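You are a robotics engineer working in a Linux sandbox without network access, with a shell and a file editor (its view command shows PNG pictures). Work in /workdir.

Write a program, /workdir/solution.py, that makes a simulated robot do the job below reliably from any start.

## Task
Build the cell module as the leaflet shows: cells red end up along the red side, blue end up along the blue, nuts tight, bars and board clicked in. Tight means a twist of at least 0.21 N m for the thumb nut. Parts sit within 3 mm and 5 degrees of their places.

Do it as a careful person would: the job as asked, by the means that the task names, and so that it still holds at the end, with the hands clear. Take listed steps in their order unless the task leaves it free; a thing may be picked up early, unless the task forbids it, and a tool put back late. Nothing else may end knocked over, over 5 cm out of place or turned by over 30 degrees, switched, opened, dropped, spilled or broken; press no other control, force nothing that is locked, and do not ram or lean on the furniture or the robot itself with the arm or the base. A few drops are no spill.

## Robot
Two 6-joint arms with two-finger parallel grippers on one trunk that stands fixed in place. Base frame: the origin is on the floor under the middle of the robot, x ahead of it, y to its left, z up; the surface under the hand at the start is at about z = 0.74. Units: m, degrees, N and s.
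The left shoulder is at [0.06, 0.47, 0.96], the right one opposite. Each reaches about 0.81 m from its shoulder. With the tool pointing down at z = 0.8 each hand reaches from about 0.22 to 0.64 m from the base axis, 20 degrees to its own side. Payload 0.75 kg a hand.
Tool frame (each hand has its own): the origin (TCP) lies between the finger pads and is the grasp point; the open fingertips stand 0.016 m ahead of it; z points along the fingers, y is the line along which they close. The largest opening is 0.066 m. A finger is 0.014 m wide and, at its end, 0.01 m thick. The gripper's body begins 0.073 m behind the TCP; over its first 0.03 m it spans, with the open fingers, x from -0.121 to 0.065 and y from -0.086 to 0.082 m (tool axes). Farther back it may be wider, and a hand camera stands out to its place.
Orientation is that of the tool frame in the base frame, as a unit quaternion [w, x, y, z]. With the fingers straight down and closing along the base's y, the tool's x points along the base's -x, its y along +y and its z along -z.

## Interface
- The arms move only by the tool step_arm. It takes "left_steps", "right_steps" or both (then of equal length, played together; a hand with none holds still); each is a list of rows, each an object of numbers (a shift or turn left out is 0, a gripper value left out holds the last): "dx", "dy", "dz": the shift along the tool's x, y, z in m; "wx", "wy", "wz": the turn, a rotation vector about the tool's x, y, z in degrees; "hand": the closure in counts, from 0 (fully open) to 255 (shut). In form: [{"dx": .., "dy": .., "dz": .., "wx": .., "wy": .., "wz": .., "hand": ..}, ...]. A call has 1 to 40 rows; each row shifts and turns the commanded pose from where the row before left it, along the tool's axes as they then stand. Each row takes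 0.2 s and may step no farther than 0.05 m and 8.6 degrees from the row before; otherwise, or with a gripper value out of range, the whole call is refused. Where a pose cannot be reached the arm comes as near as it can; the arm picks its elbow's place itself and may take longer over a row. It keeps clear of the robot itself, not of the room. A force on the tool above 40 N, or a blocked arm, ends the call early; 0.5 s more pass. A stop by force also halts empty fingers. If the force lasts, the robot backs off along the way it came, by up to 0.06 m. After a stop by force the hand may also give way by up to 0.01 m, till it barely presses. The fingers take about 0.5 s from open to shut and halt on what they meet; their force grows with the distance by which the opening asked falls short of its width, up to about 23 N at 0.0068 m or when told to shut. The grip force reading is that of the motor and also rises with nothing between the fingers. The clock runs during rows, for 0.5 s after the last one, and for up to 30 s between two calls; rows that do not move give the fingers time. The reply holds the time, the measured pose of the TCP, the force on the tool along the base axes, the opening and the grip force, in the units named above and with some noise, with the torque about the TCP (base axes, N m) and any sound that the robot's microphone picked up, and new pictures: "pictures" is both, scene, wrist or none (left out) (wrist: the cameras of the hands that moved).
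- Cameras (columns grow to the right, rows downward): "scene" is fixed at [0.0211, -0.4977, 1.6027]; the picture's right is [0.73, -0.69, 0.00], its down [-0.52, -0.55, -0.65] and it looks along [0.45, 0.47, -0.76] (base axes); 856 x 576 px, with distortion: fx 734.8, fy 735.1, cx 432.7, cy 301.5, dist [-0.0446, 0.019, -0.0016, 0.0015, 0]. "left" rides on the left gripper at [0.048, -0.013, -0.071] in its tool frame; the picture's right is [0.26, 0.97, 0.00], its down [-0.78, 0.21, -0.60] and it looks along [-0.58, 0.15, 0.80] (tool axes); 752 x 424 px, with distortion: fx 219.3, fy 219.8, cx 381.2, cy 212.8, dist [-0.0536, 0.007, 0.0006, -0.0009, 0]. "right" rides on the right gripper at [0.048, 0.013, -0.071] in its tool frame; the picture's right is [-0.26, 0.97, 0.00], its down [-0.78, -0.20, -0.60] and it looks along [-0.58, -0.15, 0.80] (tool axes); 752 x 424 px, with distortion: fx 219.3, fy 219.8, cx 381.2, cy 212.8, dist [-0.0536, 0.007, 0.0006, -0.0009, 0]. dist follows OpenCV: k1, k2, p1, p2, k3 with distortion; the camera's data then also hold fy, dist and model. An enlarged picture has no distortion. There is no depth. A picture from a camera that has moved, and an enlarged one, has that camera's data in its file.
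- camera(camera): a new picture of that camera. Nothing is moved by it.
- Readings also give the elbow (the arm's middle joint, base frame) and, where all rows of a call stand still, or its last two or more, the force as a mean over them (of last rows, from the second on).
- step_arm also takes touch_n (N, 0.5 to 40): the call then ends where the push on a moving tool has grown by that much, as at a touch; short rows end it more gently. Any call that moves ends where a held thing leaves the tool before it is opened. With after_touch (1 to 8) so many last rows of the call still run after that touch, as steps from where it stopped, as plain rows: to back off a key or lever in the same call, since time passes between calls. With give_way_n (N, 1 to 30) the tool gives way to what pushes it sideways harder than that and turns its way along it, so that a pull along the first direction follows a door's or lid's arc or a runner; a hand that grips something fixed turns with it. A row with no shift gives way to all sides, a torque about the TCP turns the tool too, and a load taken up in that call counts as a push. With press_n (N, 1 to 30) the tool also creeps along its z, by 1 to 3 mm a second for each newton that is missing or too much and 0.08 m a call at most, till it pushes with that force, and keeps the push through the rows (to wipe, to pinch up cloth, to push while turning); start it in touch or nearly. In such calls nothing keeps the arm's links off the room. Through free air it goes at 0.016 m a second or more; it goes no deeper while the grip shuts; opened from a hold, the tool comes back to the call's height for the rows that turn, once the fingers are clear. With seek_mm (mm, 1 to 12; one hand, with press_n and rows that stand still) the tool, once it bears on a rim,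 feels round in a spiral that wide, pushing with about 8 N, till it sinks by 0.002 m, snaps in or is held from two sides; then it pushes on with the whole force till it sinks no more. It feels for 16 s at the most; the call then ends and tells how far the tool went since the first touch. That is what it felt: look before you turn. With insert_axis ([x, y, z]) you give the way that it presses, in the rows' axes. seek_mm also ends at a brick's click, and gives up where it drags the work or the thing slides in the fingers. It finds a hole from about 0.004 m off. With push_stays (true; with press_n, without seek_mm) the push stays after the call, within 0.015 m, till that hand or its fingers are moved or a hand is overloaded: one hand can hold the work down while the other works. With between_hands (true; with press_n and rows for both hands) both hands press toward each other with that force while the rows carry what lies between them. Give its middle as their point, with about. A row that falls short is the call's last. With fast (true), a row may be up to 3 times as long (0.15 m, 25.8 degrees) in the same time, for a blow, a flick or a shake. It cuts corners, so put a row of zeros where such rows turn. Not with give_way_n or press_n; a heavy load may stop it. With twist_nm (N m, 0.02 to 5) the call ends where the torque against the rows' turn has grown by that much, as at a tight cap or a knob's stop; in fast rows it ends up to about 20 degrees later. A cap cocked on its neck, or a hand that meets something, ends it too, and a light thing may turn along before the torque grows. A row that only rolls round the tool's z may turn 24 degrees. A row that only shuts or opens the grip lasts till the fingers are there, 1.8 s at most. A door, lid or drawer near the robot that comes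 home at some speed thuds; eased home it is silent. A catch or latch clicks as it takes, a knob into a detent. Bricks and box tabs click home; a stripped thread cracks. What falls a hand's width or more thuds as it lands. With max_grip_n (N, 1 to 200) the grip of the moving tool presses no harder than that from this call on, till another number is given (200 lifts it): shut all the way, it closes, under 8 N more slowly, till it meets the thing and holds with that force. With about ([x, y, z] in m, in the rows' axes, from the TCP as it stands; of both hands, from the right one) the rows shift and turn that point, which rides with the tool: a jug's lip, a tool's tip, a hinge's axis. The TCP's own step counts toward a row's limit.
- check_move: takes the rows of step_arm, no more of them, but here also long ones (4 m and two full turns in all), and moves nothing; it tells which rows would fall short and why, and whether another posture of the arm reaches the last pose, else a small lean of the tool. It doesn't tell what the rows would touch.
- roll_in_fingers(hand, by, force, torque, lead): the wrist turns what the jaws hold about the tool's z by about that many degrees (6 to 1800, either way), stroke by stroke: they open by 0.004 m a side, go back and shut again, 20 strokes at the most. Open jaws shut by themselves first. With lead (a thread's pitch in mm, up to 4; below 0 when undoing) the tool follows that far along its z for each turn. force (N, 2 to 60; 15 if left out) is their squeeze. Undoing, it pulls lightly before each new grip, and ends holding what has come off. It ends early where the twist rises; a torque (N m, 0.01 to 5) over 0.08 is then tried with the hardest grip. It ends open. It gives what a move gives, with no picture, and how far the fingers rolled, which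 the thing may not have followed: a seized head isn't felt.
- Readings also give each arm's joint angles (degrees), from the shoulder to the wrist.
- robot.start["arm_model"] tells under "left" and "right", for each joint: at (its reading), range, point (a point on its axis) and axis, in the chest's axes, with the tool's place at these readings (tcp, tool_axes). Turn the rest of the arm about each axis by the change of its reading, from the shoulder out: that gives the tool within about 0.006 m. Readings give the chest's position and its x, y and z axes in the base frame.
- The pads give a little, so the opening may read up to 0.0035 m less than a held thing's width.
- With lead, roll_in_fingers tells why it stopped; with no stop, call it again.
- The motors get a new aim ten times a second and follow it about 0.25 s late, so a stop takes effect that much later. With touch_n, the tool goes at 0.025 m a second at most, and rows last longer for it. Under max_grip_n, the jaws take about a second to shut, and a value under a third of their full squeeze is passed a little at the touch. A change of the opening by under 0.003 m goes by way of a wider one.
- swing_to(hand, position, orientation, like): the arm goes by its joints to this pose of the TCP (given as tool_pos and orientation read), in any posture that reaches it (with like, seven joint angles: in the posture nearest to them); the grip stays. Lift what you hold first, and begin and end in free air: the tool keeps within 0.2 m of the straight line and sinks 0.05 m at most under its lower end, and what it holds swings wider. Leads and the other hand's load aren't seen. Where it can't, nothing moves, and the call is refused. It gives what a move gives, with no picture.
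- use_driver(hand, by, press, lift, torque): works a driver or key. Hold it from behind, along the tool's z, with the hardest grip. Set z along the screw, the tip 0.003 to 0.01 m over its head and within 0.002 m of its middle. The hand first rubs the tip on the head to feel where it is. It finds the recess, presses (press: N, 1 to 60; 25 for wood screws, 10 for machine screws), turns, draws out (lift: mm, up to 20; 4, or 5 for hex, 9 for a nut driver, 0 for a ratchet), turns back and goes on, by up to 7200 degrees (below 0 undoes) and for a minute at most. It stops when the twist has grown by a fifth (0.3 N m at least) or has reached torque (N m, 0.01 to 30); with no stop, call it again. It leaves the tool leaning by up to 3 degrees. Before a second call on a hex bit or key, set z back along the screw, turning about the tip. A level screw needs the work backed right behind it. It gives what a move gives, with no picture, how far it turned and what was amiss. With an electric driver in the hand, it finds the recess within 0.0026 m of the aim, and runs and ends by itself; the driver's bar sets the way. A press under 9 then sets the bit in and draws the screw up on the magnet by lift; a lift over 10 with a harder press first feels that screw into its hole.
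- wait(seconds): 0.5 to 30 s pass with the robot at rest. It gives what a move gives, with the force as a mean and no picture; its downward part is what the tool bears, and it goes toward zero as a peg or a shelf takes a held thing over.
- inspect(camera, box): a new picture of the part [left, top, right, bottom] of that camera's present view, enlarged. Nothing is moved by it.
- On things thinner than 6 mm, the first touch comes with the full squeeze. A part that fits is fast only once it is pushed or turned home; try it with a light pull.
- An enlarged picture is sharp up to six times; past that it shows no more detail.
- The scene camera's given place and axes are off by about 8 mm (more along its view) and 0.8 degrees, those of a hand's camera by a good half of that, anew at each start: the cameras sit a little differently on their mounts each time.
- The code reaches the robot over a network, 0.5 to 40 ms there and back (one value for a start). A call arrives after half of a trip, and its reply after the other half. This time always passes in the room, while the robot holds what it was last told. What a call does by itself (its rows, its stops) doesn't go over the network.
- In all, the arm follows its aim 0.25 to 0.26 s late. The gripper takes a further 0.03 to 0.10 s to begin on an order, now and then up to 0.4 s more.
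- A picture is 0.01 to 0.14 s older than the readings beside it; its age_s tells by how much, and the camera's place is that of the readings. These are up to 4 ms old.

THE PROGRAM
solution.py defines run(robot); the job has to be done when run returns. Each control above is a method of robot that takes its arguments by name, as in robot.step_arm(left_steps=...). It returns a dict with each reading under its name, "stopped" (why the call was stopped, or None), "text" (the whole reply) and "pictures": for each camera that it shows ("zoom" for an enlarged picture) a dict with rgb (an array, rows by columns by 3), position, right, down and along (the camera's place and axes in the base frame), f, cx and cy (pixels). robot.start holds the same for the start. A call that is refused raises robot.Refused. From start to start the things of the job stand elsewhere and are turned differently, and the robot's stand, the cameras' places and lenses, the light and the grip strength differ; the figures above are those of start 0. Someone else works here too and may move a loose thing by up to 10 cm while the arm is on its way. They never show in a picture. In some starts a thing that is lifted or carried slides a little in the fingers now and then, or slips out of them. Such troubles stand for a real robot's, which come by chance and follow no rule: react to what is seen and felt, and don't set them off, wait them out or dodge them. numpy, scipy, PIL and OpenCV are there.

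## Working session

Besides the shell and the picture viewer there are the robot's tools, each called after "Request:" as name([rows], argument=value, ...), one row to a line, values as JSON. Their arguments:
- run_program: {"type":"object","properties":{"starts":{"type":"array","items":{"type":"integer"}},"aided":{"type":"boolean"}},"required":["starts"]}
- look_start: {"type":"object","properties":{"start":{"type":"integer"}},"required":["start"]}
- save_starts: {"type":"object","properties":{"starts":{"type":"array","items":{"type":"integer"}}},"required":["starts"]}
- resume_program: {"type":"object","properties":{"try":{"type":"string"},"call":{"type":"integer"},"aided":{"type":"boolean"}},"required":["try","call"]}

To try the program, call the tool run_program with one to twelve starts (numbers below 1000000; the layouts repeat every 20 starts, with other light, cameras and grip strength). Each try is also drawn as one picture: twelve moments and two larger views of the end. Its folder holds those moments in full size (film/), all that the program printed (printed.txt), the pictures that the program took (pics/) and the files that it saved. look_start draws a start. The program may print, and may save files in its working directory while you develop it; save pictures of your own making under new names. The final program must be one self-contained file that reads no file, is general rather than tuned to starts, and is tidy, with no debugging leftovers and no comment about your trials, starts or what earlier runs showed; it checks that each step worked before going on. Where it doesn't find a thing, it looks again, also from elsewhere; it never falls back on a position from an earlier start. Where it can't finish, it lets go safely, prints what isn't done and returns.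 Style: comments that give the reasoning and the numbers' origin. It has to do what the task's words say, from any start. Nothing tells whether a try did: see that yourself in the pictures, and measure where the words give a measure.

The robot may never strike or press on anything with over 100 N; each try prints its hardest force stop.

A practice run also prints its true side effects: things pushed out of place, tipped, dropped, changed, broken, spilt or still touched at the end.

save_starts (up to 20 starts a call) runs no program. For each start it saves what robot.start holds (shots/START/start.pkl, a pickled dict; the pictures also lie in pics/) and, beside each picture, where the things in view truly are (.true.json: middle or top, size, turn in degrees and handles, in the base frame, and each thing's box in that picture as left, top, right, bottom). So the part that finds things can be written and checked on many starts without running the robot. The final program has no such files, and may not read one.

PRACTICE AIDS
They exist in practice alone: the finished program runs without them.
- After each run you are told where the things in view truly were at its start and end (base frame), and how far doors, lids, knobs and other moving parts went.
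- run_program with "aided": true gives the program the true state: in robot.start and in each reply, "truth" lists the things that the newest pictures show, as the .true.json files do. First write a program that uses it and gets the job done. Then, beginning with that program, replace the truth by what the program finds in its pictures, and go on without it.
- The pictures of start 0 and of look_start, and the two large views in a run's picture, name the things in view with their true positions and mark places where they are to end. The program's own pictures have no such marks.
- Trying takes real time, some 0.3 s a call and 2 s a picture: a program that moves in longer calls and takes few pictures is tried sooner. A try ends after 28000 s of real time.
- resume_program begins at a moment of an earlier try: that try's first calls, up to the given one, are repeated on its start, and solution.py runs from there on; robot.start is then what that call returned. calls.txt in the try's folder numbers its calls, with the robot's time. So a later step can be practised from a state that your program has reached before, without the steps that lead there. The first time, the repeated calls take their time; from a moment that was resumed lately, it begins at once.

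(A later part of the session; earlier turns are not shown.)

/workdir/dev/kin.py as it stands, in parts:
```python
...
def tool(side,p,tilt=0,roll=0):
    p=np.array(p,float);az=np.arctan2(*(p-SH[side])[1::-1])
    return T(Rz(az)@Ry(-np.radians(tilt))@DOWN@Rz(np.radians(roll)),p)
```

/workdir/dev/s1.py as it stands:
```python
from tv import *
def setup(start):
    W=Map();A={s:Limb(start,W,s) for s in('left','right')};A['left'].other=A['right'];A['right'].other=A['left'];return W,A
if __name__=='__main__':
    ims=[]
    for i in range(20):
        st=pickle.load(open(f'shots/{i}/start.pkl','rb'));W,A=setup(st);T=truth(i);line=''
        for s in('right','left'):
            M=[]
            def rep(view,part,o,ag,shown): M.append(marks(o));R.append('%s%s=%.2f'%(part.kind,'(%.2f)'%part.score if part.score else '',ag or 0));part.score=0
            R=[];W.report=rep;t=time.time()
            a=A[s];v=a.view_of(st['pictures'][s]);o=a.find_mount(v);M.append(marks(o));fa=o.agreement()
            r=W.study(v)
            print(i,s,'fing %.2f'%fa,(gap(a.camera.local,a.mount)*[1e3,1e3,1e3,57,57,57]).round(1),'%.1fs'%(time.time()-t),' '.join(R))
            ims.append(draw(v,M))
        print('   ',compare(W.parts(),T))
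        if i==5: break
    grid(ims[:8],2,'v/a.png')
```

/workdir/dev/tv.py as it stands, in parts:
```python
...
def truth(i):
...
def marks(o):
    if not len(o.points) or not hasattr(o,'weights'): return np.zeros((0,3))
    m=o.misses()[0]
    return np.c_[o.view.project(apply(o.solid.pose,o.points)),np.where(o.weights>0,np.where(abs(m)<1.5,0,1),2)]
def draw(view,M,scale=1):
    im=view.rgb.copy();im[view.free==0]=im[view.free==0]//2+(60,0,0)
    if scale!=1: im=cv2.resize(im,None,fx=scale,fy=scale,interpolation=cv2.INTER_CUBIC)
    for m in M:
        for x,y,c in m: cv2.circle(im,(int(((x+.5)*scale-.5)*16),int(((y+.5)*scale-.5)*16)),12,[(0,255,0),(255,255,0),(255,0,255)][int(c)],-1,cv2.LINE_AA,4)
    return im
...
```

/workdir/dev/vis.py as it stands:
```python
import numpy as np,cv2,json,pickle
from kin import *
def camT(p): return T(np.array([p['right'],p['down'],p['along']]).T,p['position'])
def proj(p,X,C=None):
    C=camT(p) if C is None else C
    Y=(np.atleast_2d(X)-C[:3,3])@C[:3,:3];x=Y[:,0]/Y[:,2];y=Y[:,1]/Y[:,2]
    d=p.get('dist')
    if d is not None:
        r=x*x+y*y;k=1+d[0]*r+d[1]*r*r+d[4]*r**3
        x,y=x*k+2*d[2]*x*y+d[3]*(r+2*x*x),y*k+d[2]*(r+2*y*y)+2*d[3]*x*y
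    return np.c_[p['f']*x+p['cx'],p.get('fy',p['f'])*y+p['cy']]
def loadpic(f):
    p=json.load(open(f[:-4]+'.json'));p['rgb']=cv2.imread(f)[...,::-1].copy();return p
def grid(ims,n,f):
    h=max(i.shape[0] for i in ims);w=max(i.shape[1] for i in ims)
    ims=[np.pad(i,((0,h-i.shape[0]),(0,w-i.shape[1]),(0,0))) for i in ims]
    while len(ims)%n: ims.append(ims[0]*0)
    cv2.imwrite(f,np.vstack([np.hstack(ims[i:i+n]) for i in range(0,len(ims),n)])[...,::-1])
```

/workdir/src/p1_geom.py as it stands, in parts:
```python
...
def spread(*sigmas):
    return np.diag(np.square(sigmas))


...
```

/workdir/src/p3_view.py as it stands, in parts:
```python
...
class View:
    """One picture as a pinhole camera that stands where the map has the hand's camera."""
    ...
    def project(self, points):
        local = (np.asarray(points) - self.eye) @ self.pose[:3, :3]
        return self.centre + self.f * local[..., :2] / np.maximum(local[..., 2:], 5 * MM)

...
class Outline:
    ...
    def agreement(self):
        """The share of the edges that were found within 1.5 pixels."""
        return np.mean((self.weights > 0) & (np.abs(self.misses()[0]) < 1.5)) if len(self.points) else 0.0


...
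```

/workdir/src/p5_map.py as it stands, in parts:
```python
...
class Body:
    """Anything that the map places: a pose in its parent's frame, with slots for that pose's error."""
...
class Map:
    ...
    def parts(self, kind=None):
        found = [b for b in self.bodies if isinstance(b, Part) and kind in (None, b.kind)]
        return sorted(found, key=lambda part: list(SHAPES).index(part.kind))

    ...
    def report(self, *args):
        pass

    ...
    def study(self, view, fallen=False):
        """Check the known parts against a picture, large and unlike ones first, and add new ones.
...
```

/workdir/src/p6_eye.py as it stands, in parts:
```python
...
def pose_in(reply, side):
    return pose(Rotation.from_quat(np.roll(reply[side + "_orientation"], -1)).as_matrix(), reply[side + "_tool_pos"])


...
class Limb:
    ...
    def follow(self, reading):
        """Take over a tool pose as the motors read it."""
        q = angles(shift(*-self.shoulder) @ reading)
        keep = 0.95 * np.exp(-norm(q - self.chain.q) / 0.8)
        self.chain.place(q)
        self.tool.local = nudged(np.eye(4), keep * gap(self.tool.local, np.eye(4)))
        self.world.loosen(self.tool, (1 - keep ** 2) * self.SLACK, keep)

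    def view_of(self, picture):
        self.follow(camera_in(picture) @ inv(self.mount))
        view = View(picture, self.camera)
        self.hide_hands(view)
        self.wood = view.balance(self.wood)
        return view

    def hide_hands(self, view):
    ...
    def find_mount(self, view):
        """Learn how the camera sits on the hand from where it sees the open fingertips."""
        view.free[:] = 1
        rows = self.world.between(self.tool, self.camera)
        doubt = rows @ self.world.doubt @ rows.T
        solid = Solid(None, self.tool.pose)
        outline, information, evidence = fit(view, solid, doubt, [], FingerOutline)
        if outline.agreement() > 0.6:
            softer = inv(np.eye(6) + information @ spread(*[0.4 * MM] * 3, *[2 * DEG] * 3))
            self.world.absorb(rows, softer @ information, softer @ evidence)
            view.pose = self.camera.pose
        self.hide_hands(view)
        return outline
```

Request:
run_program(starts=[0,2,3,6,9,13,15,18])

```text
start 0: the program ran to its end; ended at 94 s after 65 calls; force stops 0; side effects: none; picture: runs/007_start0/film.png
truly, at the start (base frame, m): black cell holder middle [0.356, -0.038, 0.788], turned 84.0 degrees; round cell middle [0.339, 0.288, 0.775], turned 59.0 degrees; round cell middle [0.457, 0.302, 0.78], turned -76.0 degrees; round cell middle [0.469, 0.253, 0.78], turned -76.0 degrees; round cell middle [0.324, 0.088, 0.775], turned -92.0 degrees; round cell middle [0.498, 0.364, 0.78], turned -76.0 degrees; round cell middle [0.51, 0.315, 0.78], turned -76.0 degrees; round cell middle [0.522, 0.267, 0.78], turned -76.0 degrees; round cell middle [0.513, -0.029, 0.775], turned 141.0 degrees; cooling strip middle [0.527, 0.107, 0.762],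 turned 43.0 degrees; white top holder middle [0.372, -0.243, 0.756], turned -62.0 degrees; thumb nut middle [0.463, -0.114, 0.749], turned 174.0 degrees; red collector bar middle [0.49, -0.405, 0.755], turned 101.0 degrees; thumb nut middle [0.536, -0.279, 0.749], turned -122.0 degrees; blue collector bar middle [0.593, -0.28, 0.755], turned -79.0 degrees; green monitor board middle [0.502, -0.183, 0.764], turned -88.0 degrees
truly, at the end (base frame, m): black cell holder middle [0.356, -0.038, 0.788], turned 84.0 degrees; round cell middle [0.339, 0.288, 0.775], turned 59.0 degrees; round cell middle [0.457, 0.302, 0.78], turned -76.0 degrees; round cell middle [0.469, 0.253, 0.78], turned -76.0 degrees; round cell middle [0.324, 0.088, 0.775], turned -92.0 degrees; round cell middle [0.498, 0.364, 0.78], turned -76.0 degrees; round cell middle [0.51, 0.315, 0.78], turned -76.0 degrees; round cell middle [0.522, 0.267, 0.78], turned -76.0 degrees; round cell middle [0.513, -0.029, 0.775], turned 141.0 degrees; cooling strip middle [0.527, 0.107, 0.762], turned 43.0 degrees; white top holder middle [0.372, -0.243, 0.756], turned -62.0 degrees; thumb nut middle [0.463, -0.114, 0.749], turned 174.0 degrees; red collector bar middle [0.49, -0.405, 0.755], turned 101.0 degrees; thumb nut middle [0.536, -0.279, 0.749], turned -122.0 degrees; blue collector bar middle [0.593, -0.28, 0.755], turned -79.0 degrees; green monitor board middle [0.502, -0.183, 0.764], turned -88.0 degrees

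start 2: the program ran to its end; ended at 90 s after 62 calls; force stops 0; side effects: none; picture: runs/007_start2/film.png
truly, at the start (base frame, m): black cell holder middle [0.436, -0.086, 0.788], turned -93.0 degrees; round cell middle [0.378, 0.261, 0.775], turned 169.0 degrees; round cell middle [0.452, 0.225, 0.78], turned -90.0 degrees; round cell middle [0.452, 0.175, 0.78], turned -90.0 degrees; round cell middle [0.501, 0.042, 0.775], turned -5.0 degrees; round cell middle [0.653, 0.225, 0.775], turned -53.0 degrees; round cell middle [0.507, 0.225, 0.78], turned -90.0 degrees; round cell middle [0.507, 0.175, 0.78], turned -90.0 degrees; round cell middle [0.694, -0.072, 0.775], turned 160.0 degrees; cooling strip middle [0.607, 0.145, 0.762], turned -148.0 degrees; white top holder middle [0.431, -0.324, 0.756], turned -90.0 degrees; thumb nut middle [0.609, -0.034, 0.749], turned 128.0 degrees; red collector bar middle [0.522, -0.185, 0.755], turned 90.0 degrees; thumb nut middle [0.615, -0.236, 0.749], turned -76.0 degrees; blue collector bar middle [0.549, -0.418, 0.755], turned 57.0 degrees; green monitor board middle [0.569, -0.161, 0.764], turned -82.0 degrees
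truly, at the end (base frame, m): black cell holder middle [0.436, -0.086, 0.788], turned -93.0 degrees; round cell middle [0.378, 0.261, 0.775], turned 169.0 degrees; round cell middle [0.452, 0.225, 0.78], turned -90.0 degrees; round cell middle [0.452, 0.175, 0.78], turned -90.0 degrees; round cell middle [0.501, 0.042, 0.775], turned -5.0 degrees; round cell middle [0.653, 0.225, 0.775], turned -53.0 degrees; round cell middle [0.507, 0.225, 0.78], turned -90.0 degrees; round cell middle [0.507, 0.175, 0.78], turned -90.0 degrees; round cell middle [0.694, -0.072, 0.775], turned 160.0 degrees; cooling strip middle [0.607, 0.145, 0.762], turned -148.0 degrees; white top holder middle [0.431, -0.324, 0.756], turned -90.0 degrees; thumb nut middle [0.609, -0.034, 0.749], turned 128.0 degrees; red collector bar middle [0.522, -0.185, 0.755], turned 90.0 degrees; thumb nut middle [0.615, -0.236, 0.749], turned -76.0 degrees; blue collector bar middle [0.549, -0.418, 0.755], turned 57.0 degrees; green monitor board middle [0.569, -0.161, 0.764], turned -82.0 degrees

start 3: the program ran to its end; ended at 92 s after 61 calls; force stops 0; side effects: none; picture: runs/007_start3/film.png
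truly, at the start (base frame, m): black cell holder middle [0.382, -0.172, 0.788], turned -141.0 degrees; round cell middle [0.349, 0.307, 0.775], turned 35.0 degrees; round cell middle [0.375, 0.142, 0.78], turned -109.0 degrees; round cell middle [0.358, 0.094, 0.78], turned -109.0 degrees; round cell middle [0.342, 0.047, 0.78], turned -109.0 degrees; round cell middle [0.424, 0.302, 0.775], turned 104.0 degrees; round cell middle [0.427, 0.123, 0.78], turned -109.0 degrees; round cell middle [0.41, 0.076, 0.78], turned -109.0 degrees; round cell middle [0.596, -0.093, 0.775], turned -16.0 degrees; cooling strip middle [0.55, 0.079, 0.762], turned 3.0 degrees; white top holder middle [0.412, -0.462, 0.756], turned -72.0 degrees; thumb nut middle [0.538, -0.149, 0.749], turned -2.0 degrees; red collector bar middle [0.597, -0.423, 0.755], turned 72.0 degrees; thumb nut middle [0.648, -0.324, 0.749], turned -153.0 degrees; blue collector bar middle [0.441, -0.298, 0.755], turned -177.0 degrees; green monitor board middle [0.612, -0.174, 0.764], turned -53.0 degrees
truly, at the end (base frame, m): black cell holder middle [0.382, -0.172, 0.788], turned -141.0 degrees; round cell middle [0.349, 0.307, 0.775], turned 35.0 degrees; round cell middle [0.375, 0.142, 0.78], turned -109.0 degrees; round cell middle [0.358, 0.094, 0.78], turned -109.0 degrees; round cell middle [0.342, 0.047, 0.78], turned -109.0 degrees; round cell middle [0.424, 0.302, 0.775], turned 104.0 degrees; round cell middle [0.427, 0.123, 0.78], turned -109.0 degrees; round cell middle [0.41, 0.076, 0.78], turned -109.0 degrees; round cell middle [0.596, -0.093, 0.775], turned -16.0 degrees; cooling strip middle [0.55, 0.079, 0.762], turned 3.0 degrees; white top holder middle [0.412, -0.462, 0.756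], turned -72.0 degrees; thumb nut middle [0.538, -0.149, 0.749], turned -2.0 degrees; red collector bar middle [0.597, -0.423, 0.755], turned 72.0 degrees; thumb nut middle [0.648, -0.324, 0.749], turned -153.0 degrees; blue collector bar middle [0.441, -0.298, 0.755], turned -177.0 degrees; green monitor board middle [0.612, -0.174, 0.764], turned -53.0 degrees

start 6: the program ran to its end; ended at 98 s after 68 calls; force stops 0; side effects: none; picture: runs/007_start6/film.png
truly, at the start (base frame, m): black cell holder middle [0.441, -0.133, 0.788], turned -92.0 degrees; round cell middle [0.287, 0.273, 0.775], turned -179.0 degrees; round cell middle [0.402, 0.175, 0.78], turned -90.0 degrees; round cell middle [0.402, 0.125, 0.78], turned -90.0 degrees; round cell middle [0.402, 0.075, 0.78], turned -90.0 degrees; round cell middle [0.457, 0.225, 0.78], turned -90.0 degrees; round cell middle [0.457, 0.175, 0.78], turned -90.0 degrees; round cell middle [0.457, 0.125, 0.78], turned -90.0 degrees; round cell middle [0.584, -0.029, 0.775], turned 61.0 degrees; cooling strip middle [0.602, -0.37, 0.762], turned -60.0 degrees; white top holder middle [0.327, -0.322, 0.756], turned -98.0 degrees; thumb nut middle [0.595, -0.263, 0.749], turned -173.0 degrees; red collector bar middle [0.417, -0.368, 0.755], turned -102.0 degrees; thumb nut middle [0.537, -0.122, 0.749], turned 77.0 degrees; blue collector bar middle [0.496, -0.409, 0.755], turned -56.0 degrees; green monitor board middle [0.642, -0.175, 0.764], turned -76.0 degrees
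truly, at the end (base frame, m): black cell holder middle [0.441, -0.133, 0.788], turned -92.0 degrees; round cell middle [0.287, 0.273, 0.775], turned -179.0 degrees; round cell middle [0.402, 0.175, 0.78], turned -90.0 degrees; round cell middle [0.402, 0.125, 0.78], turned -90.0 degrees; round cell middle [0.402, 0.075, 0.78], turned -90.0 degrees; round cell middle [0.457, 0.225, 0.78], turned -90.0 degrees; round cell middle [0.457, 0.175, 0.78], turned -90.0 degrees; round cell middle [0.457, 0.125, 0.78], turned -90.0 degrees; round cell middle [0.584, -0.029, 0.775], turned 61.0 degrees; cooling strip middle [0.602, -0.37, 0.762], turned -60.0 degrees; white top holder middle [0.327, -0.322, 0.756], turned -98.0 degrees; thumb nut middle [0.595, -0.263, 0.749], turned -173.0 degrees; red collector bar middle [0.417, -0.368, 0.755], turned -102.0 degrees; thumb nut middle [0.537, -0.122, 0.749], turned 77.0 degrees; blue collector bar middle [0.496, -0.409, 0.755], turned -56.0 degrees; green monitor board middle [0.642, -0.175, 0.764], turned -76.0 degrees

start 9: the program ran to its end; ended at 91 s after 61 calls; force stops 0; side effects: none; picture: runs/007_start9/film.png
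truly, at the start (base frame, m): black cell holder middle [0.309, -0.068, 0.788], turned 62.0 degrees; round cell middle [0.376, 0.307, 0.775], turned -166.0 degrees; round cell middle [0.382, 0.188, 0.78], turned -87.0 degrees; round cell middle [0.385, 0.138, 0.78], turned -87.0 degrees; round cell middle [0.387, 0.088, 0.78], turned -87.0 degrees; round cell middle [0.579, 0.207, 0.775], turned -76.0 degrees; round cell middle [0.437, 0.191, 0.78], turned -87.0 degrees; round cell middle [0.439, 0.141, 0.78], turned -87.0 degrees; round cell middle [0.441, -0.215, 0.775], turned 22.0 degrees; cooling strip middle [0.517, 0.043, 0.762], turned -110.0 degrees; white top holder middle [0.315, -0.355, 0.756], turned -78.0 degrees; thumb nut middle [0.429, -0.068, 0.749], turned -101.0 degrees; red collector bar middle [0.407, -0.354, 0.755], turned -89.0 degrees; thumb nut middle [0.482, -0.074, 0.749], turned -179.0 degrees; blue collector bar middle [0.509, -0.268, 0.755], turned 85.0 degrees; green monitor board middle [0.568, -0.109, 0.764], turned -88.0 degrees
truly, at the end (base frame, m): black cell holder middle [0.309, -0.068, 0.788], turned 62.0 degrees; round cell middle [0.376, 0.307, 0.775], turned -166.0 degrees; round cell middle [0.382, 0.188, 0.78], turned -87.0 degrees; round cell middle [0.385, 0.138, 0.78], turned -87.0 degrees; round cell middle [0.387, 0.088, 0.78], turned -87.0 degrees; round cell middle [0.579, 0.207, 0.775], turned -76.0 degrees; round cell middle [0.437, 0.191, 0.78], turned -87.0 degrees; round cell middle [0.439, 0.141, 0.78], turned -87.0 degrees; round cell middle [0.441, -0.215, 0.775], turned 22.0 degrees; cooling strip middle [0.517, 0.043, 0.762], turned -110.0 degrees; white top holder middle [0.315, -0.355, 0.756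], turned -78.0 degrees; thumb nut middle [0.429, -0.068, 0.749], turned -101.0 degrees; red collector bar middle [0.407, -0.354, 0.755], turned -89.0 degrees; thumb nut middle [0.482, -0.074, 0.749], turned -179.0 degrees; blue collector bar middle [0.509, -0.268, 0.755], turned 85.0 degrees; cell rack middle [0.411, 0.165, 0.751], turned -87.0 degrees

start 13: the program ran to its end; ended at 87 s after 56 calls; force stops 0; side effects: none; picture: runs/007_start13/film.png
truly, at the start (base frame, m): black cell holder middle [0.388, 0.059, 0.788], turned -154.0 degrees; round cell middle [0.408, 0.387, 0.775], turned -14.0 degrees; round cell middle [0.402, 0.275, 0.78], turned -90.0 degrees; round cell middle [0.402, 0.225, 0.78], turned -90.0 degrees; round cell middle [0.402, 0.175, 0.78], turned -90.0 degrees; round cell middle [0.585, 0.328, 0.775], turned -92.0 degrees; round cell middle [0.457, 0.275, 0.78], turned -90.0 degrees; round cell middle [0.457, 0.225, 0.78], turned -90.0 degrees; round cell middle [0.532, 0.048, 0.775], turned -47.0 degrees; cooling strip middle [0.615, 0.062, 0.762], turned 112.0 degrees; white top holder middle [0.389, -0.303, 0.756], turned 81.0 degrees; thumb nut middle [0.467, -0.072, 0.749], turned -54.0 degrees; red collector bar middle [0.489, -0.146, 0.755], turned 153.0 degrees; thumb nut middle [0.636, -0.265, 0.749], turned -84.0 degrees; blue collector bar middle [0.627, -0.143, 0.755], turned -174.0 degrees; green monitor board middle [0.603, -0.043, 0.764], turned -85.0 degrees
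truly, at the end (base frame, m): black cell holder middle [0.388, 0.059, 0.788], turned -154.0 degrees; round cell middle [0.408, 0.387, 0.775], turned -14.0 degrees; round cell middle [0.402, 0.275, 0.78], turned -90.0 degrees; round cell middle [0.402, 0.225, 0.78], turned -90.0 degrees; round cell middle [0.402, 0.175, 0.78], turned -90.0 degrees; round cell middle [0.585, 0.328, 0.775], turned -92.0 degrees; round cell middle [0.457, 0.275, 0.78], turned -90.0 degrees; round cell middle [0.457, 0.225, 0.78], turned -90.0 degrees; round cell middle [0.532, 0.048, 0.775], turned -47.0 degrees; cooling strip middle [0.615, 0.062, 0.762], turned 112.0 degrees; white top holder middle [0.389, -0.303, 0.756], turned 81.0 degrees; thumb nut middle [0.467, -0.072, 0.749], turned -54.0 degrees; red collector bar middle [0.489, -0.146, 0.755], turned 153.0 degrees; thumb nut middle [0.636, -0.265, 0.749], turned -84.0 degrees; blue collector bar middle [0.627, -0.143, 0.755], turned -174.0 degrees; green monitor board middle [0.603, -0.043, 0.764], turned -85.0 degrees

start 15: the program ran to its end; ended at 92 s after 63 calls; force stops 0; side effects: none; picture: runs/007_start15/film.png
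truly, at the start (base frame, m): black cell holder middle [0.326, -0.052, 0.788], turned -121.0 degrees; round cell middle [0.451, 0.302, 0.775], turned 166.0 degrees; round cell middle [0.324, 0.222, 0.78], turned -100.0 degrees; round cell middle [0.316, 0.172, 0.78], turned -100.0 degrees; round cell middle [0.308, 0.123, 0.78], turned -100.0 degrees; round cell middle [0.387, 0.262, 0.78], turned -100.0 degrees; round cell middle [0.379, 0.212, 0.78], turned -100.0 degrees; round cell middle [0.37, 0.163, 0.78], turned -100.0 degrees; round cell middle [0.447, -0.107, 0.775], turned 161.0 degrees; cooling strip middle [0.614, 0.156, 0.762], turned 13.0 degrees; white top holder middle [0.363, -0.314, 0.756], turned 141.0 degrees; thumb nut middle [0.461, -0.046, 0.749], turned 30.0 degrees; red collector bar middle [0.542, -0.372, 0.755], turned 31.0 degrees; thumb nut middle [0.486, -0.196, 0.749], turned 64.0 degrees; blue collector bar middle [0.58, -0.286, 0.755], turned 30.0 degrees; green monitor board middle [0.597, -0.102, 0.764], turned -61.0 degrees
truly, at the end (base frame, m): black cell holder middle [0.326, -0.052, 0.788], turned -121.0 degrees; round cell middle [0.451, 0.302, 0.775], turned 166.0 degrees; round cell middle [0.324, 0.222, 0.78], turned -100.0 degrees; round cell middle [0.316, 0.172, 0.78], turned -100.0 degrees; round cell middle [0.308, 0.123, 0.78], turned -100.0 degrees; round cell middle [0.387, 0.262, 0.78], turned -100.0 degrees; round cell middle [0.379, 0.212, 0.78], turned -100.0 degrees; round cell middle [0.37, 0.163, 0.78], turned -100.0 degrees; round cell middle [0.447, -0.107, 0.775], turned 161.0 degrees; cooling strip middle [0.614, 0.156, 0.762], turned 13.0 degrees; white top holder middle [0.363, -0.314, 0.756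], turned 141.0 degrees; thumb nut middle [0.461, -0.046, 0.749], turned 30.0 degrees; red collector bar middle [0.542, -0.372, 0.755], turned 31.0 degrees; thumb nut middle [0.486, -0.196, 0.749], turned 64.0 degrees; blue collector bar middle [0.58, -0.286, 0.755], turned 30.0 degrees; green monitor board middle [0.597, -0.102, 0.764], turned -61.0 degrees

start 18: the program ran to its end; ended at 93 s after 63 calls; force stops 0; side effects: none; picture: runs/007_start18/film.png
truly, at the start (base frame, m): black cell holder middle [0.375, -0.141, 0.788], turned -175.0 degrees; round cell middle [0.338, 0.156, 0.775], turned -43.0 degrees; round cell middle [0.505, 0.186, 0.78], turned -89.0 degrees; round cell middle [0.505, 0.136, 0.78], turned -89.0 degrees; round cell middle [0.506, 0.086, 0.78], turned -89.0 degrees; round cell middle [0.559, 0.237, 0.78], turned -89.0 degrees; round cell middle [0.56, 0.187, 0.78], turned -89.0 degrees; round cell middle [0.56, 0.137, 0.78], turned -89.0 degrees; round cell middle [0.419, 0.004, 0.775], turned 51.0 degrees; cooling strip middle [0.58, -0.023, 0.762], turned 173.0 degrees; white top holder middle [0.379, -0.347, 0.756], turned 132.0 degrees; thumb nut middle [0.551, -0.269, 0.749], turned -151.0 degrees; red collector bar middle [0.412, -0.227, 0.755], turned 178.0 degrees; thumb nut middle [0.639, -0.305, 0.749], turned -14.0 degrees; blue collector bar middle [0.534, -0.374, 0.755], turned -168.0 degrees; green monitor board middle [0.583, -0.195, 0.764], turned -83.0 degrees
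truly, at the end (base frame, m): black cell holder middle [0.375, -0.141, 0.788], turned -175.0 degrees; round cell middle [0.338, 0.156, 0.775], turned -43.0 degrees; round cell middle [0.505, 0.186, 0.78], turned -89.0 degrees; round cell middle [0.505, 0.136, 0.78], turned -89.0 degrees; round cell middle [0.506, 0.086, 0.78], turned -89.0 degrees; round cell middle [0.559, 0.237, 0.78], turned -89.0 degrees; round cell middle [0.56, 0.187, 0.78], turned -89.0 degrees; round cell middle [0.56, 0.137, 0.78], turned -89.0 degrees; round cell middle [0.419, 0.004, 0.775], turned 51.0 degrees; cooling strip middle [0.58, -0.023, 0.762], turned 173.0 degrees; white top holder middle [0.379, -0.347, 0.756], turned 132.0 degrees; thumb nut middle [0.551, -0.269, 0.749], turned -151.0 degrees; red collector bar middle [0.412, -0.227, 0.755], turned 178.0 degrees; thumb nut middle [0.639, -0.305, 0.749], turned -14.0 degrees; blue collector bar middle [0.534, -0.374, 0.755], turned -168.0 degrees; green monitor board middle [0.583, -0.195, 0.764], turned -83.0 degrees
```

```bash
cd /workdir; cat runs/007_start0/log.txt runs/007_start9/log.txt
```

```text
r 8.2 [ 0.1 -2.7 -2.2] [-0.2 -0.1 -0.3] 3.8 [ 0.3  0.1 -1.6] [ 0.4 -0.3  0. ]
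r 13.9 [2.2 2.1 1.4] [-0.2 -0.3  0.1] 0.8 [-0.1 -0.4  0.9] [-0.3  0.5 -0. ]
r 18.9 [-0.3  0.8  1.3] [-0.1 -0.3  0. ] 4.5 [-0.3 -0.8  1. ] [-0.1  0.1 -0.1]
r 26.2 [ 1.   1.1 -3.3] [-0.3  0.4 -0.1] 1.6 [ 0.4  0.1 -0.7] [-0.1  0.1  0. ]
r 35.2 [-1.7 -0.3  1.7] [0.4 0.2 0.3] 4.5 [-0.9  0.1  3.2] [ 0.3 -0.3  0. ]
[[ 0.7  -0.26  0.09 -0.85  0.29  0.76]
 [ 0.13  0.81  0.48  0.15  0.17  0.17]]
l 53.8 [0.7 1.8 2.3] [-0.5  0.3  0.1] 3.7 [ 0.2 -0.1  0.9] [-0.1 -0.1 -0.1]
l 59.5 [ 1.4  1.8 -2. ] [ 0.6 -0.3 -0.4] 4.5 [-1.7  1.5 -2.4] [0.7 0.4 0.1]
l 68.2 [-1.4 -0.4 -1.5] [ 0.2  0.2 -0.4] 4.6 [-0.4  0.2 -1.4] [-0.2 -0.3  0.1]
l 75.4 [ 0.1 -0.1  0.3] [0.  0.3 0.3] 0.0 [-0.3 -0.1  0.3] [0.  0.3 0.3]
l 82.8 [ 0.1 -0.3 -1. ] [-0.6  0.1 -0.3] 3.9 [-0.1 -0.1  0.1] [-0.4 -0.2  0.1]
[[-0.69  0.31 -0.45  0.61  0.04 -0.69]
 [ 0.15  0.88  0.57  0.15  0.19  0.23]]
r 9.1 [-1.8 -1.1 -2.6] [ 0.1 -0.1 -0.2] 4.3 [0.6 0.7 1.5] [ 0.1  0.1 -0. ]
r 15.4 [ 5.2  3.4 -2.8] [-0.1 -0.5  0.1] 4.4 [-0.2 -0.1  1.8] [ 0.4 -0.4 -0.1]
r 24.0 [-2.1  0.2  1.6] [-0.1 -0.1  0. ] 0.7 [ 0.2 -0.4  1.6] [ 0.1 -0.6  0.2]
r 27.3 [-0.1  1.2  1.7] [-0.4  0.4 -0.3] 0.7 [ 0.  -0.4  1.7] [-0.1  0.6  0.2]
r 35.4 [ 1.  -1.3 -1.2] [0.4 0.3 0.2] 0.8 [-0.4  0.2 -1.1] [-0.1 -0.1 -0.2]
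[[ 0.32  0.49 -0.41 -0.34  0.05  0.31]
 [ 0.17  0.73  0.59  0.15  0.25  0.2 ]]
l 50.2 [ 3.1  1.5 -0.7] [-0.9  0.6 -0.3] 4.5 [ 0.6 -0.1  1.4] [-0.1 -0.1  0.1]
l 56.7 [-0.1 -1.2 -7.7] [ 0.5  0.1 -0.1] 4.4 [1.9 0.9 1.7] [-0.  -0.3  0.1]
l 65.3 [-0.7  0.   1.1] [ 0.3  0.3 -0.3] 2.9 [-0.   0.5  1.6] [-0.3 -0.2  0.1]
l 71.0 [-1.1  1.7 -1.1] [0.  0.2 0.3] 3.7 [-0.1  0.4 -0.5] [ 0.1  0.2 -0.2]
l 82.1 [ 1.6 -0.1 -1.3] [-0.4  0.2 -0.2] 1.5 [-0.1 -0.1 -0.8] [ 0.1 -0.1 -0.2]
[[-0.48  0.34 -0.24  0.99  0.19 -0.7 ]
 [ 0.13  0.65  0.27  0.16  0.08  0.13]]
```

```bash
cd /workdir; python3 - <<'E'
s=open('src/p6_eye.py').read()
s=s.replace('''        if outline.agreement() > 0.6:
''','''        self.world.report(view, None, outline, outline.agreement(), 1)
        if outline.agreement() > 0.6:
''').replace("        self.hide_hands(view)\n        return outline\n","        self.hide_hands(view)\n")
open('src/p6_eye.py','w').write(s)
E
cat > dev/s2.py <<'E'
from tv import *
from s1 import setup
import glob
STARTS=[0,2,3,6,9,13,15,18]
def load(i): return pickle.load(open(f'/workdir/runs/007_start{i}/log.pkl','rb'))
if __name__=='__main__':
  ims=[];V=[]
  for i in STARTS:
    st,log=load(i);W,A=setup(st)
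    for p in truth(i):
        big=p.kind in('rack','stand');W.add(p,spread(*[.002 if big else .0004]*2,.0002,.001,.001,.3*DEG))
    W.discover=lambda *a:None;W.remove=lambda b:None
    for n,(s,pic,_,op) in enumerate(log):
        M=[];R=[]
        def rep(view,part,o,ag,shown): M.append(marks(o));R.append('%s=%.2f'%(part.kind if part else 'fing',ag or 0))
        W.report=rep;t=time.time();a=A[s];a.other.follow(op);v=a.view_of(pic)
        if n%5==0: a.find_mount(v)
        r=W.study(v)
        if i in(0,2): print(i,s[0],(gap(a.camera.local,a.mount)*[1e3,1e3,1e3,57,57,57]).round(1),'%.1fs'%(time.time()-t),' '.join(R))
        if i==2: ims.append(draw(v,M))
        v.maps={};V.append((i,s,v.pose,v.f,v.centre,v.rgb,v.free,v.wood,[(p.kind,p.pose) for p in W.parts()],a.tool.pose))
    print(i,[(gap(a.camera.local,a.mount)*[1e3,1e3,1e3,57,57,57]).round(1) for a in A.values()])
  grid(ims[:8],2,'v/a.png');pickle.dump(V,open('dev/V.pkl','wb'))
E
python3 dev/s2.py
```

```text
0 r [-5.6 -0.6  7.3  0.  -0.1  0. ] 0.5s fing=0.89 holder=0.99 top=0.97 rack=1.00 strip=0.80 blue bar=0.98 board=0.91 stand=0.98 nut=1.00 nut=1.00 cell=0.00 cell=0.00 cell=1.00 cell=0.98
0 r [-5.7 -0.5  7.2  0.1  0.   0. ] 0.3s holder=0.95 strip=0.67 nut=0.86 cell=0.00 cell=0.96
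0 r [-5.8 -0.5  7.   0.1  0.3  0. ] 0.2s red bar=0.97 blue bar=1.00 stand=0.90 nut=0.79
0 r [-5.5 -0.1  7.   0.3  0.2  0. ] 0.3s top=0.99 red bar=0.98 blue bar=0.98 board=0.93 stand=0.87 nut=0.97
0 r [-5.1 -0.   7.1  0.2  0.2  0. ] 0.5s holder=0.98 top=0.95 strip=0.45 board=0.91 stand=0.99 nut=0.97 cell=0.97
0 l [-5.4  3.8  4.   0.3  0.1  0. ] 0.8s fing=0.89 holder=0.98 top=0.96 rack=1.00 strip=0.91 board=1.00 stand=1.00 nut=0.94 cell=0.00 cell=1.00 cell=0.78 cell=0.00 cell=0.97 cell=1.00
0 l [-5.4  3.2  3.9 -0.1  0.1  0.1] 0.4s holder=0.96 strip=0.93 blue bar=0.96 nut=0.95 cell=1.00
0 l [-4.8  2.8  4.2 -0.5 -0.1  0.1] 0.3s rack=0.99 strip=0.52 cell=0.91 cell=0.94 cell=1.00 cell=0.99 cell=0.88
0 l [-4.   2.9  4.4 -0.6 -0.4  0.1] 0.3s rack=0.99 cell=0.91 cell=0.99 cell=0.81 cell=0.90 cell=1.00 cell=0.99
0 l [-3.8  3.   4.4 -0.6 -0.4  0.1] 0.3s holder=0.93 rack=0.92 strip=0.97 nut=0.89 cell=0.94 cell=0.00 cell=0.99
0 [array([-3.8,  3. ,  4.4, -0.6, -0.4,  0.1]), array([-5.1, -0.1,  7.1,  0.2,  0.2,  0. ])]
2 r [-2.4  0.8 -3.8 -0.  -0.1  0. ] 0.6s fing=0.88 holder=0.98 top=0.84 rack=1.00 strip=0.44 red bar=0.97 board=0.92 stand=1.00 nut=0.94 cell=1.00 cell=0.98 cell=0.96 cell=0.00 cell=1.00
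2 r [-2.3  1.2 -3.7  0.3 -0.1  0. ] 0.5s holder=0.99 strip=0.87 red bar=0.89 board=0.63 stand=0.68 nut=0.82 nut=0.97 cell=0.92 cell=0.93 cell=0.98
2 r [-1.8  1.1 -3.8  0.2  0.   0. ] 0.5s top=0.97 red bar=0.99 blue bar=0.97 board=0.88 stand=0.88 nut=1.00 cell=0.97
2 r [-1.6  1.3 -3.9  0.3  0.   0. ] 0.4s top=1.00 red bar=1.00 nut=1.00
2 r [-1.   1.2 -4.   0.2  0.   0. ] 0.4s holder=0.99 top=0.97 red bar=1.00 board=0.87 stand=0.89 nut=0.98 nut=1.00 cell=0.96 cell=0.95
2 l [-4.2 -0.8 -3.6 -0.1 -0.3 -0. ] 0.5s fing=0.88 holder=0.96 rack=1.00 strip=0.89 red bar=0.92 board=0.00 stand=1.00 nut=0.95 cell=0.94 cell=0.97 cell=1.00 cell=1.00 cell=0.99 cell=0.96 cell=0.92
2 l [-4.3 -0.8 -3.7 -0.1 -0.2 -0. ] 0.3s holder=0.92 rack=1.00 strip=0.77 nut=1.00 nut=1.00 cell=0.95 cell=0.93 cell=0.89
2 l [-4.  -0.7 -3.9  0.   0.  -0.1] 0.2s rack=1.00 strip=0.97 cell=0.89 cell=0.73
2 l [-3.5 -0.6 -3.9  0.  -0.1 -0.1] 0.2s rack=0.94 cell=0.44 cell=1.00 cell=0.94 cell=0.89
2 l [-3.  -0.6 -3.9  0.3 -0.1 -0.1] 0.4s holder=0.89 rack=0.97 strip=0.91 cell=0.86 cell=0.83 cell=0.80 cell=0.98 cell=0.90 cell=0.81 cell=0.81
2 [array([-3. , -0.6, -3.9,  0.3, -0.1, -0.1]), array([-1. ,  1.2, -4. ,  0.2,  0. ,  0. ])]
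3 [array([-6.8, -4.2,  1.1, -0.1,  0.9, -0. ]), array([-3.9,  0.4, -3.8,  0.2,  0.2, -0. ])]
6 [array([-1.2, -2.4, -4.8,  0.4, -0.2, -0. ]), array([ 2.4, -3.5, -8.6,  0. , -0.1, -0.1])]
9 [array([ 1.1, -1.2,  0.6,  0. ,  0. ,  0. ]), array([-2.4, -0.5, -2.8, -0.1,  0.3,  0.1])]
13 [array([-10.7,   5.8,   9.3,  -0.6,   0.1,   0.1]), array([ 0.6,  3.5, -1.5, -0.1,  0.3,  0.1])]
15 [array([-1.9,  1.3, -8. , -0.2,  0.1, -0.1]), array([-4. ,  1.5,  4.3,  0.1,  0.1,  0.2])]
18 [array([ 1.9,  0.1,  0.2,  0.4,  0.1, -0.1]), array([-7. , -3. ,  4.5,  0.2,  0.2, -0.1])]
```

View /workdir/v/a.png

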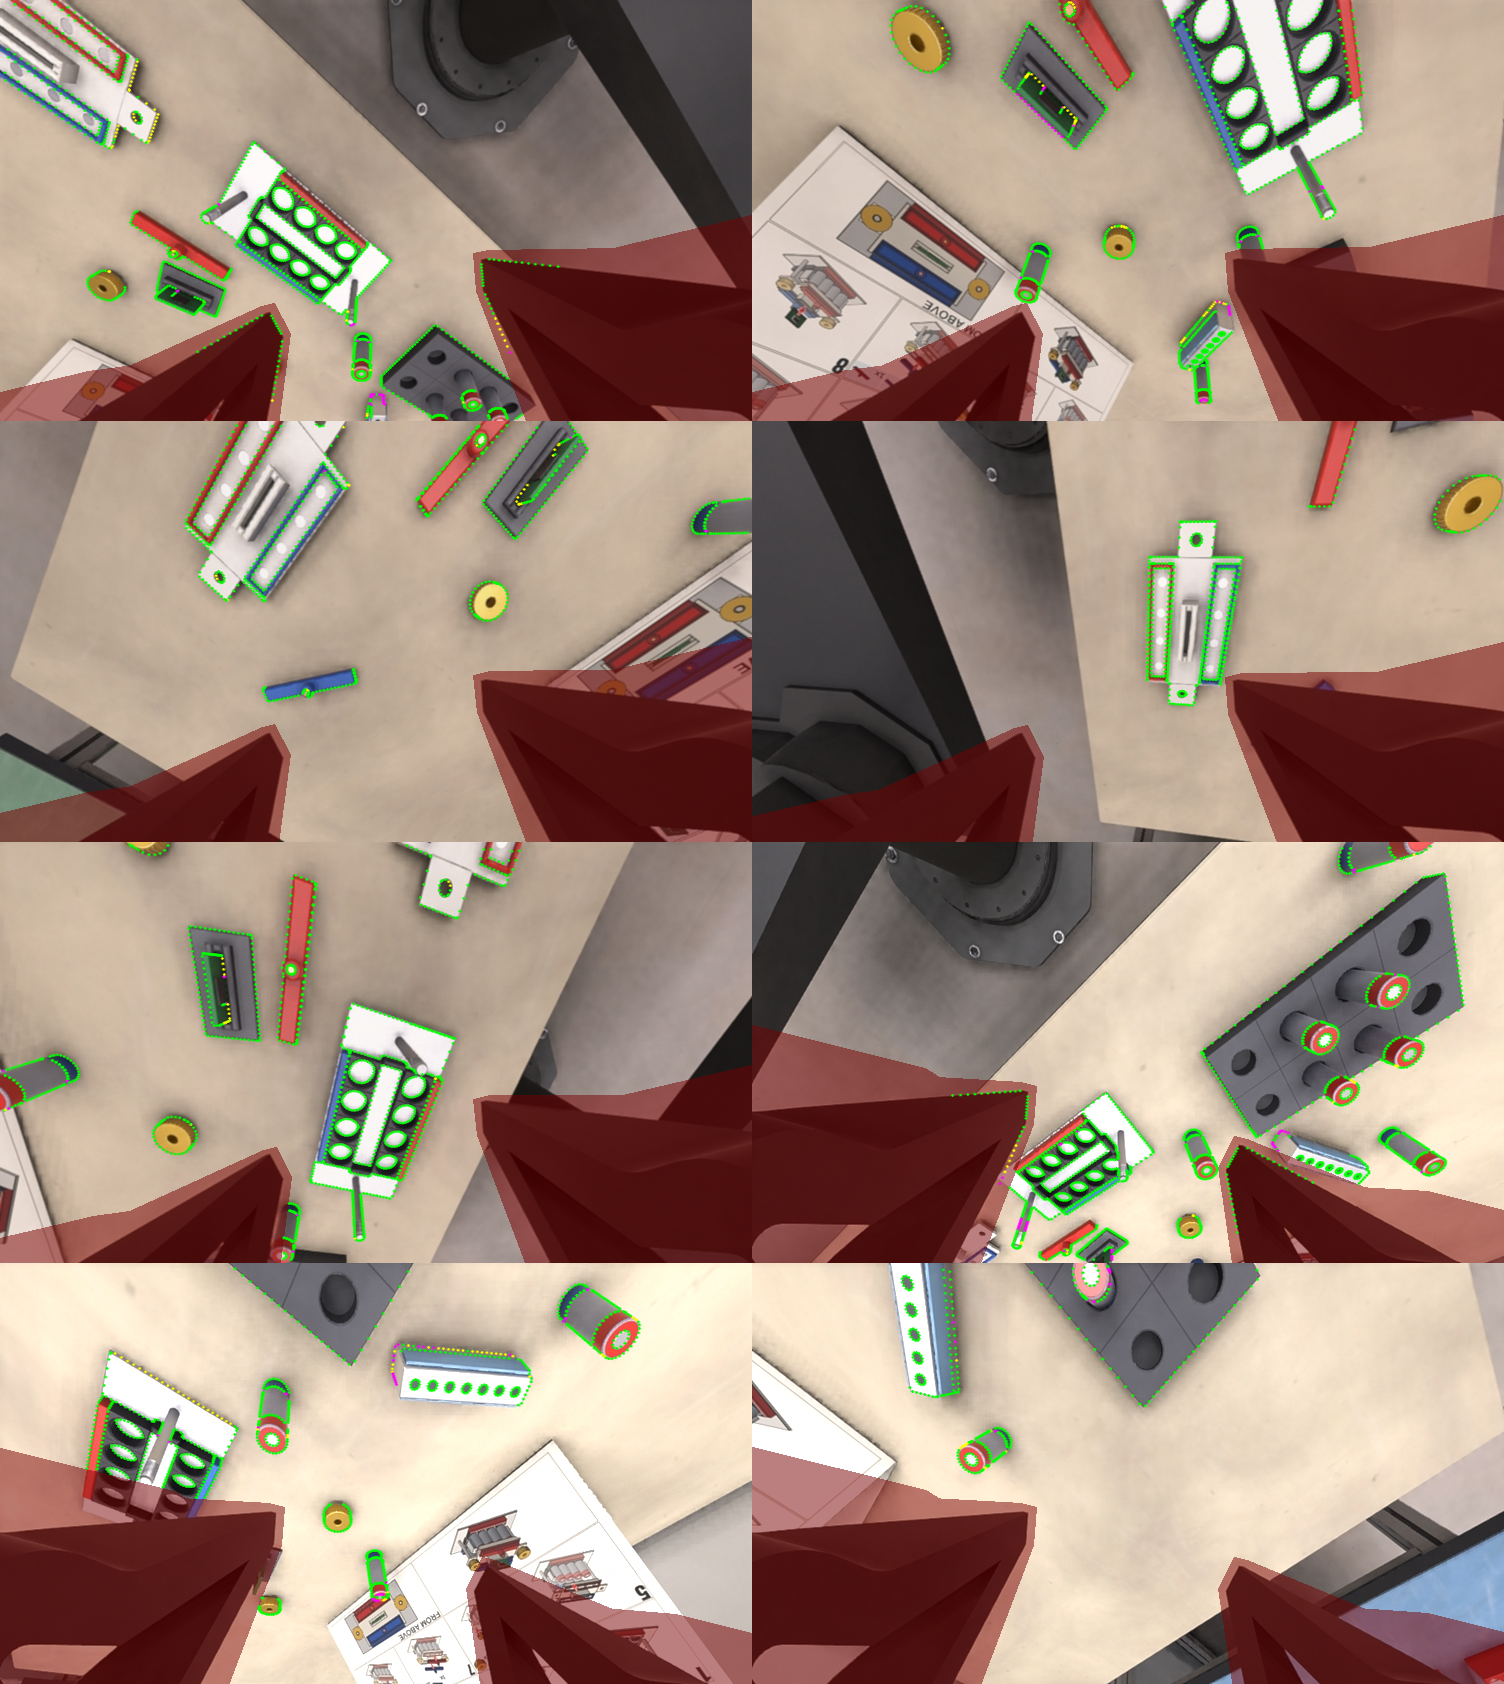

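```bash
cd /workdir; cat > dev/s3.py <<'E'
from tv import *
from s1 import setup
out=[]
for i in (1,4,9,12):
    st=pickle.load(open(f'shots/{i}/start.pkl','rb'));W,A=setup(st);L=pickle.load(open(f'runs/005_start{i}/log.pkl','rb'))
    for p in truth(i):
        big=p.kind in('rack','stand');W.add(p,spread(*[.002 if big else .0004]*2,.0002,.001,.001,.3*DEG))
    W.discover=lambda *a:None;W.remove=lambda b:None
    for e in L:
        if e['tag']!='rand': continue
        a=A[e['side']];a.other.follow(pose_in(e['read'],a.other.side));v=a.view_of(e['pic']);W.study(v)
    for s,a in A.items():
        print(i,s,(gap(a.camera.local,a.mount)*[1e3,1e3,1e3,57,57,57]).round(1),(np.sqrt(np.diag(W.doubt)[a.camera.slots])*[1e3,1e3,1e3,57,57,57]).round(1),(a.chain.errors[:6]/DEG).round(1),(a.chain.errors[6:9]*1e3).round(0),(a.chain.errors[9:11]/DEG).round(1),a.chain.errors[11:].round(3))
        out.append((i,s,a.camera.local,[(e['pic'],e['read'][s+'_grip_width']) for e in L if e['side']==s and e['tag'][:4]=='fing']))
pickle.dump(out,open('dev/mounts.pkl','wb'))
E
python3 dev/s3.py
cat > dev/s4.py <<'E'
from tv import *
O=pickle.load(open('dev/mounts.pkl','rb'));ims=[]
for i,s,M,F in O:
    pic,op=F[0];v=View(pic,Body(None,M));k=1 if s=='left' else -1
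    z,x=np.meshgrid(np.arange(.03,-.04,-.0002),np.arange(.03,-.03,-.0002))
    im=cv2.remap(v.rgb,v.project(np.stack([x,k*op/2+0*x,z],-1)).astype('f4'),None,cv2.INTER_CUBIC);im=(255*(im/255)**.5).astype('u1')
    for g in range(0,350,50): im[:,g]=(0,255,0) if g==150 else (0,120,120)
    for g in range(0,300,50): im[g]=(0,255,0) if g==150 else (0,120,120)
    im[:,70]=(255,0,0);ims.append(im)
grid(ims,4,'v/a.png')
E
python3 dev/s4.py
```

```text
1 left [-0.2  1.4  3.4  0.2 -0.2  0.1] [0.3 0.4 0.7 0.1 0.1 0.4] [ 0.2 -0.1  0.  -0.5  1.1  2. ] [ 3.  1. -1.] [0. 0.] [-0.001 -0.002  0.027  0.012]
1 right [-0.9  1.5 -0.4 -0.1 -0.2 -0.1] [0.3 0.4 1.  0.1 0.1 0.4] [ 0.4 -0.8  0.2 -1.6 -0.8 -0.5] [-4.  2. -0.] [-0.4  0.5] [-0.002  0.013  0.018  0.014]
4 left [ 2.  -2.6 -5.9  0.2 -0.2  0. ] [0.3 0.4 0.7 0.1 0.1 0.4] [-0.1  0.1 -0.1  0.5 -1.4  0.9] [-6. -1. -0.] [ 0.1 -0.1] [0.001 0.    0.013 0.009]
4 right [ 4.2  0.1 -6.1  0.2 -0.4  0. ] [0.3 0.4 0.8 0.1 0.1 0.4] [ 0.2 -0.1  0.6 -0.6 -0.8  1.5] [-2. -0.  1.] [-0.1 -0.2] [-0.002  0.007  0.014 -0.019]
9 left [ 3.2 -1.7 -2.4  0.  -0.1  0.1] [0.3 0.4 0.8 0.1 0.1 0.4] [ 0.3 -0.1 -0.1 -1.   3.4  3.1] [10.  2. -1.] [-0.   0.3] [0.    0.003 0.038 0.036]
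9 right [-0.5 -1.1 -3.7 -0.2  0.1  0.1] [0.3 0.4 0.8 0.1 0.1 0.4] [ 0.1  0.1 -0.1 -0.3  0.6  3. ] [-0.  1. -2.] [-0.1 -0.2] [0.003 0.005 0.003 0.005]
12 left [ 2.  -0.7  2.6 -0.1 -0.2 -0.4] [0.3 0.4 0.7 0.1 0.1 0.4] [-0.8 -0.1  0.1  2.8 -1.  -1.5] [-2. -2. -2.] [ 0.3 -0.2] [-0.002  0.009 -0.004 -0.015]
12 right [ 0.4  6.5 -0.6  0.1  0.2 -0.1] [0.3 0.4 0.9 0.1 0.1 0.4] [ 0.7  0.1 -0.6 -2.3  0.6  0.2] [-1.  2. -0.] [-0.3  0.3] [ 0.003  0.008  0.01  -0.006]
```

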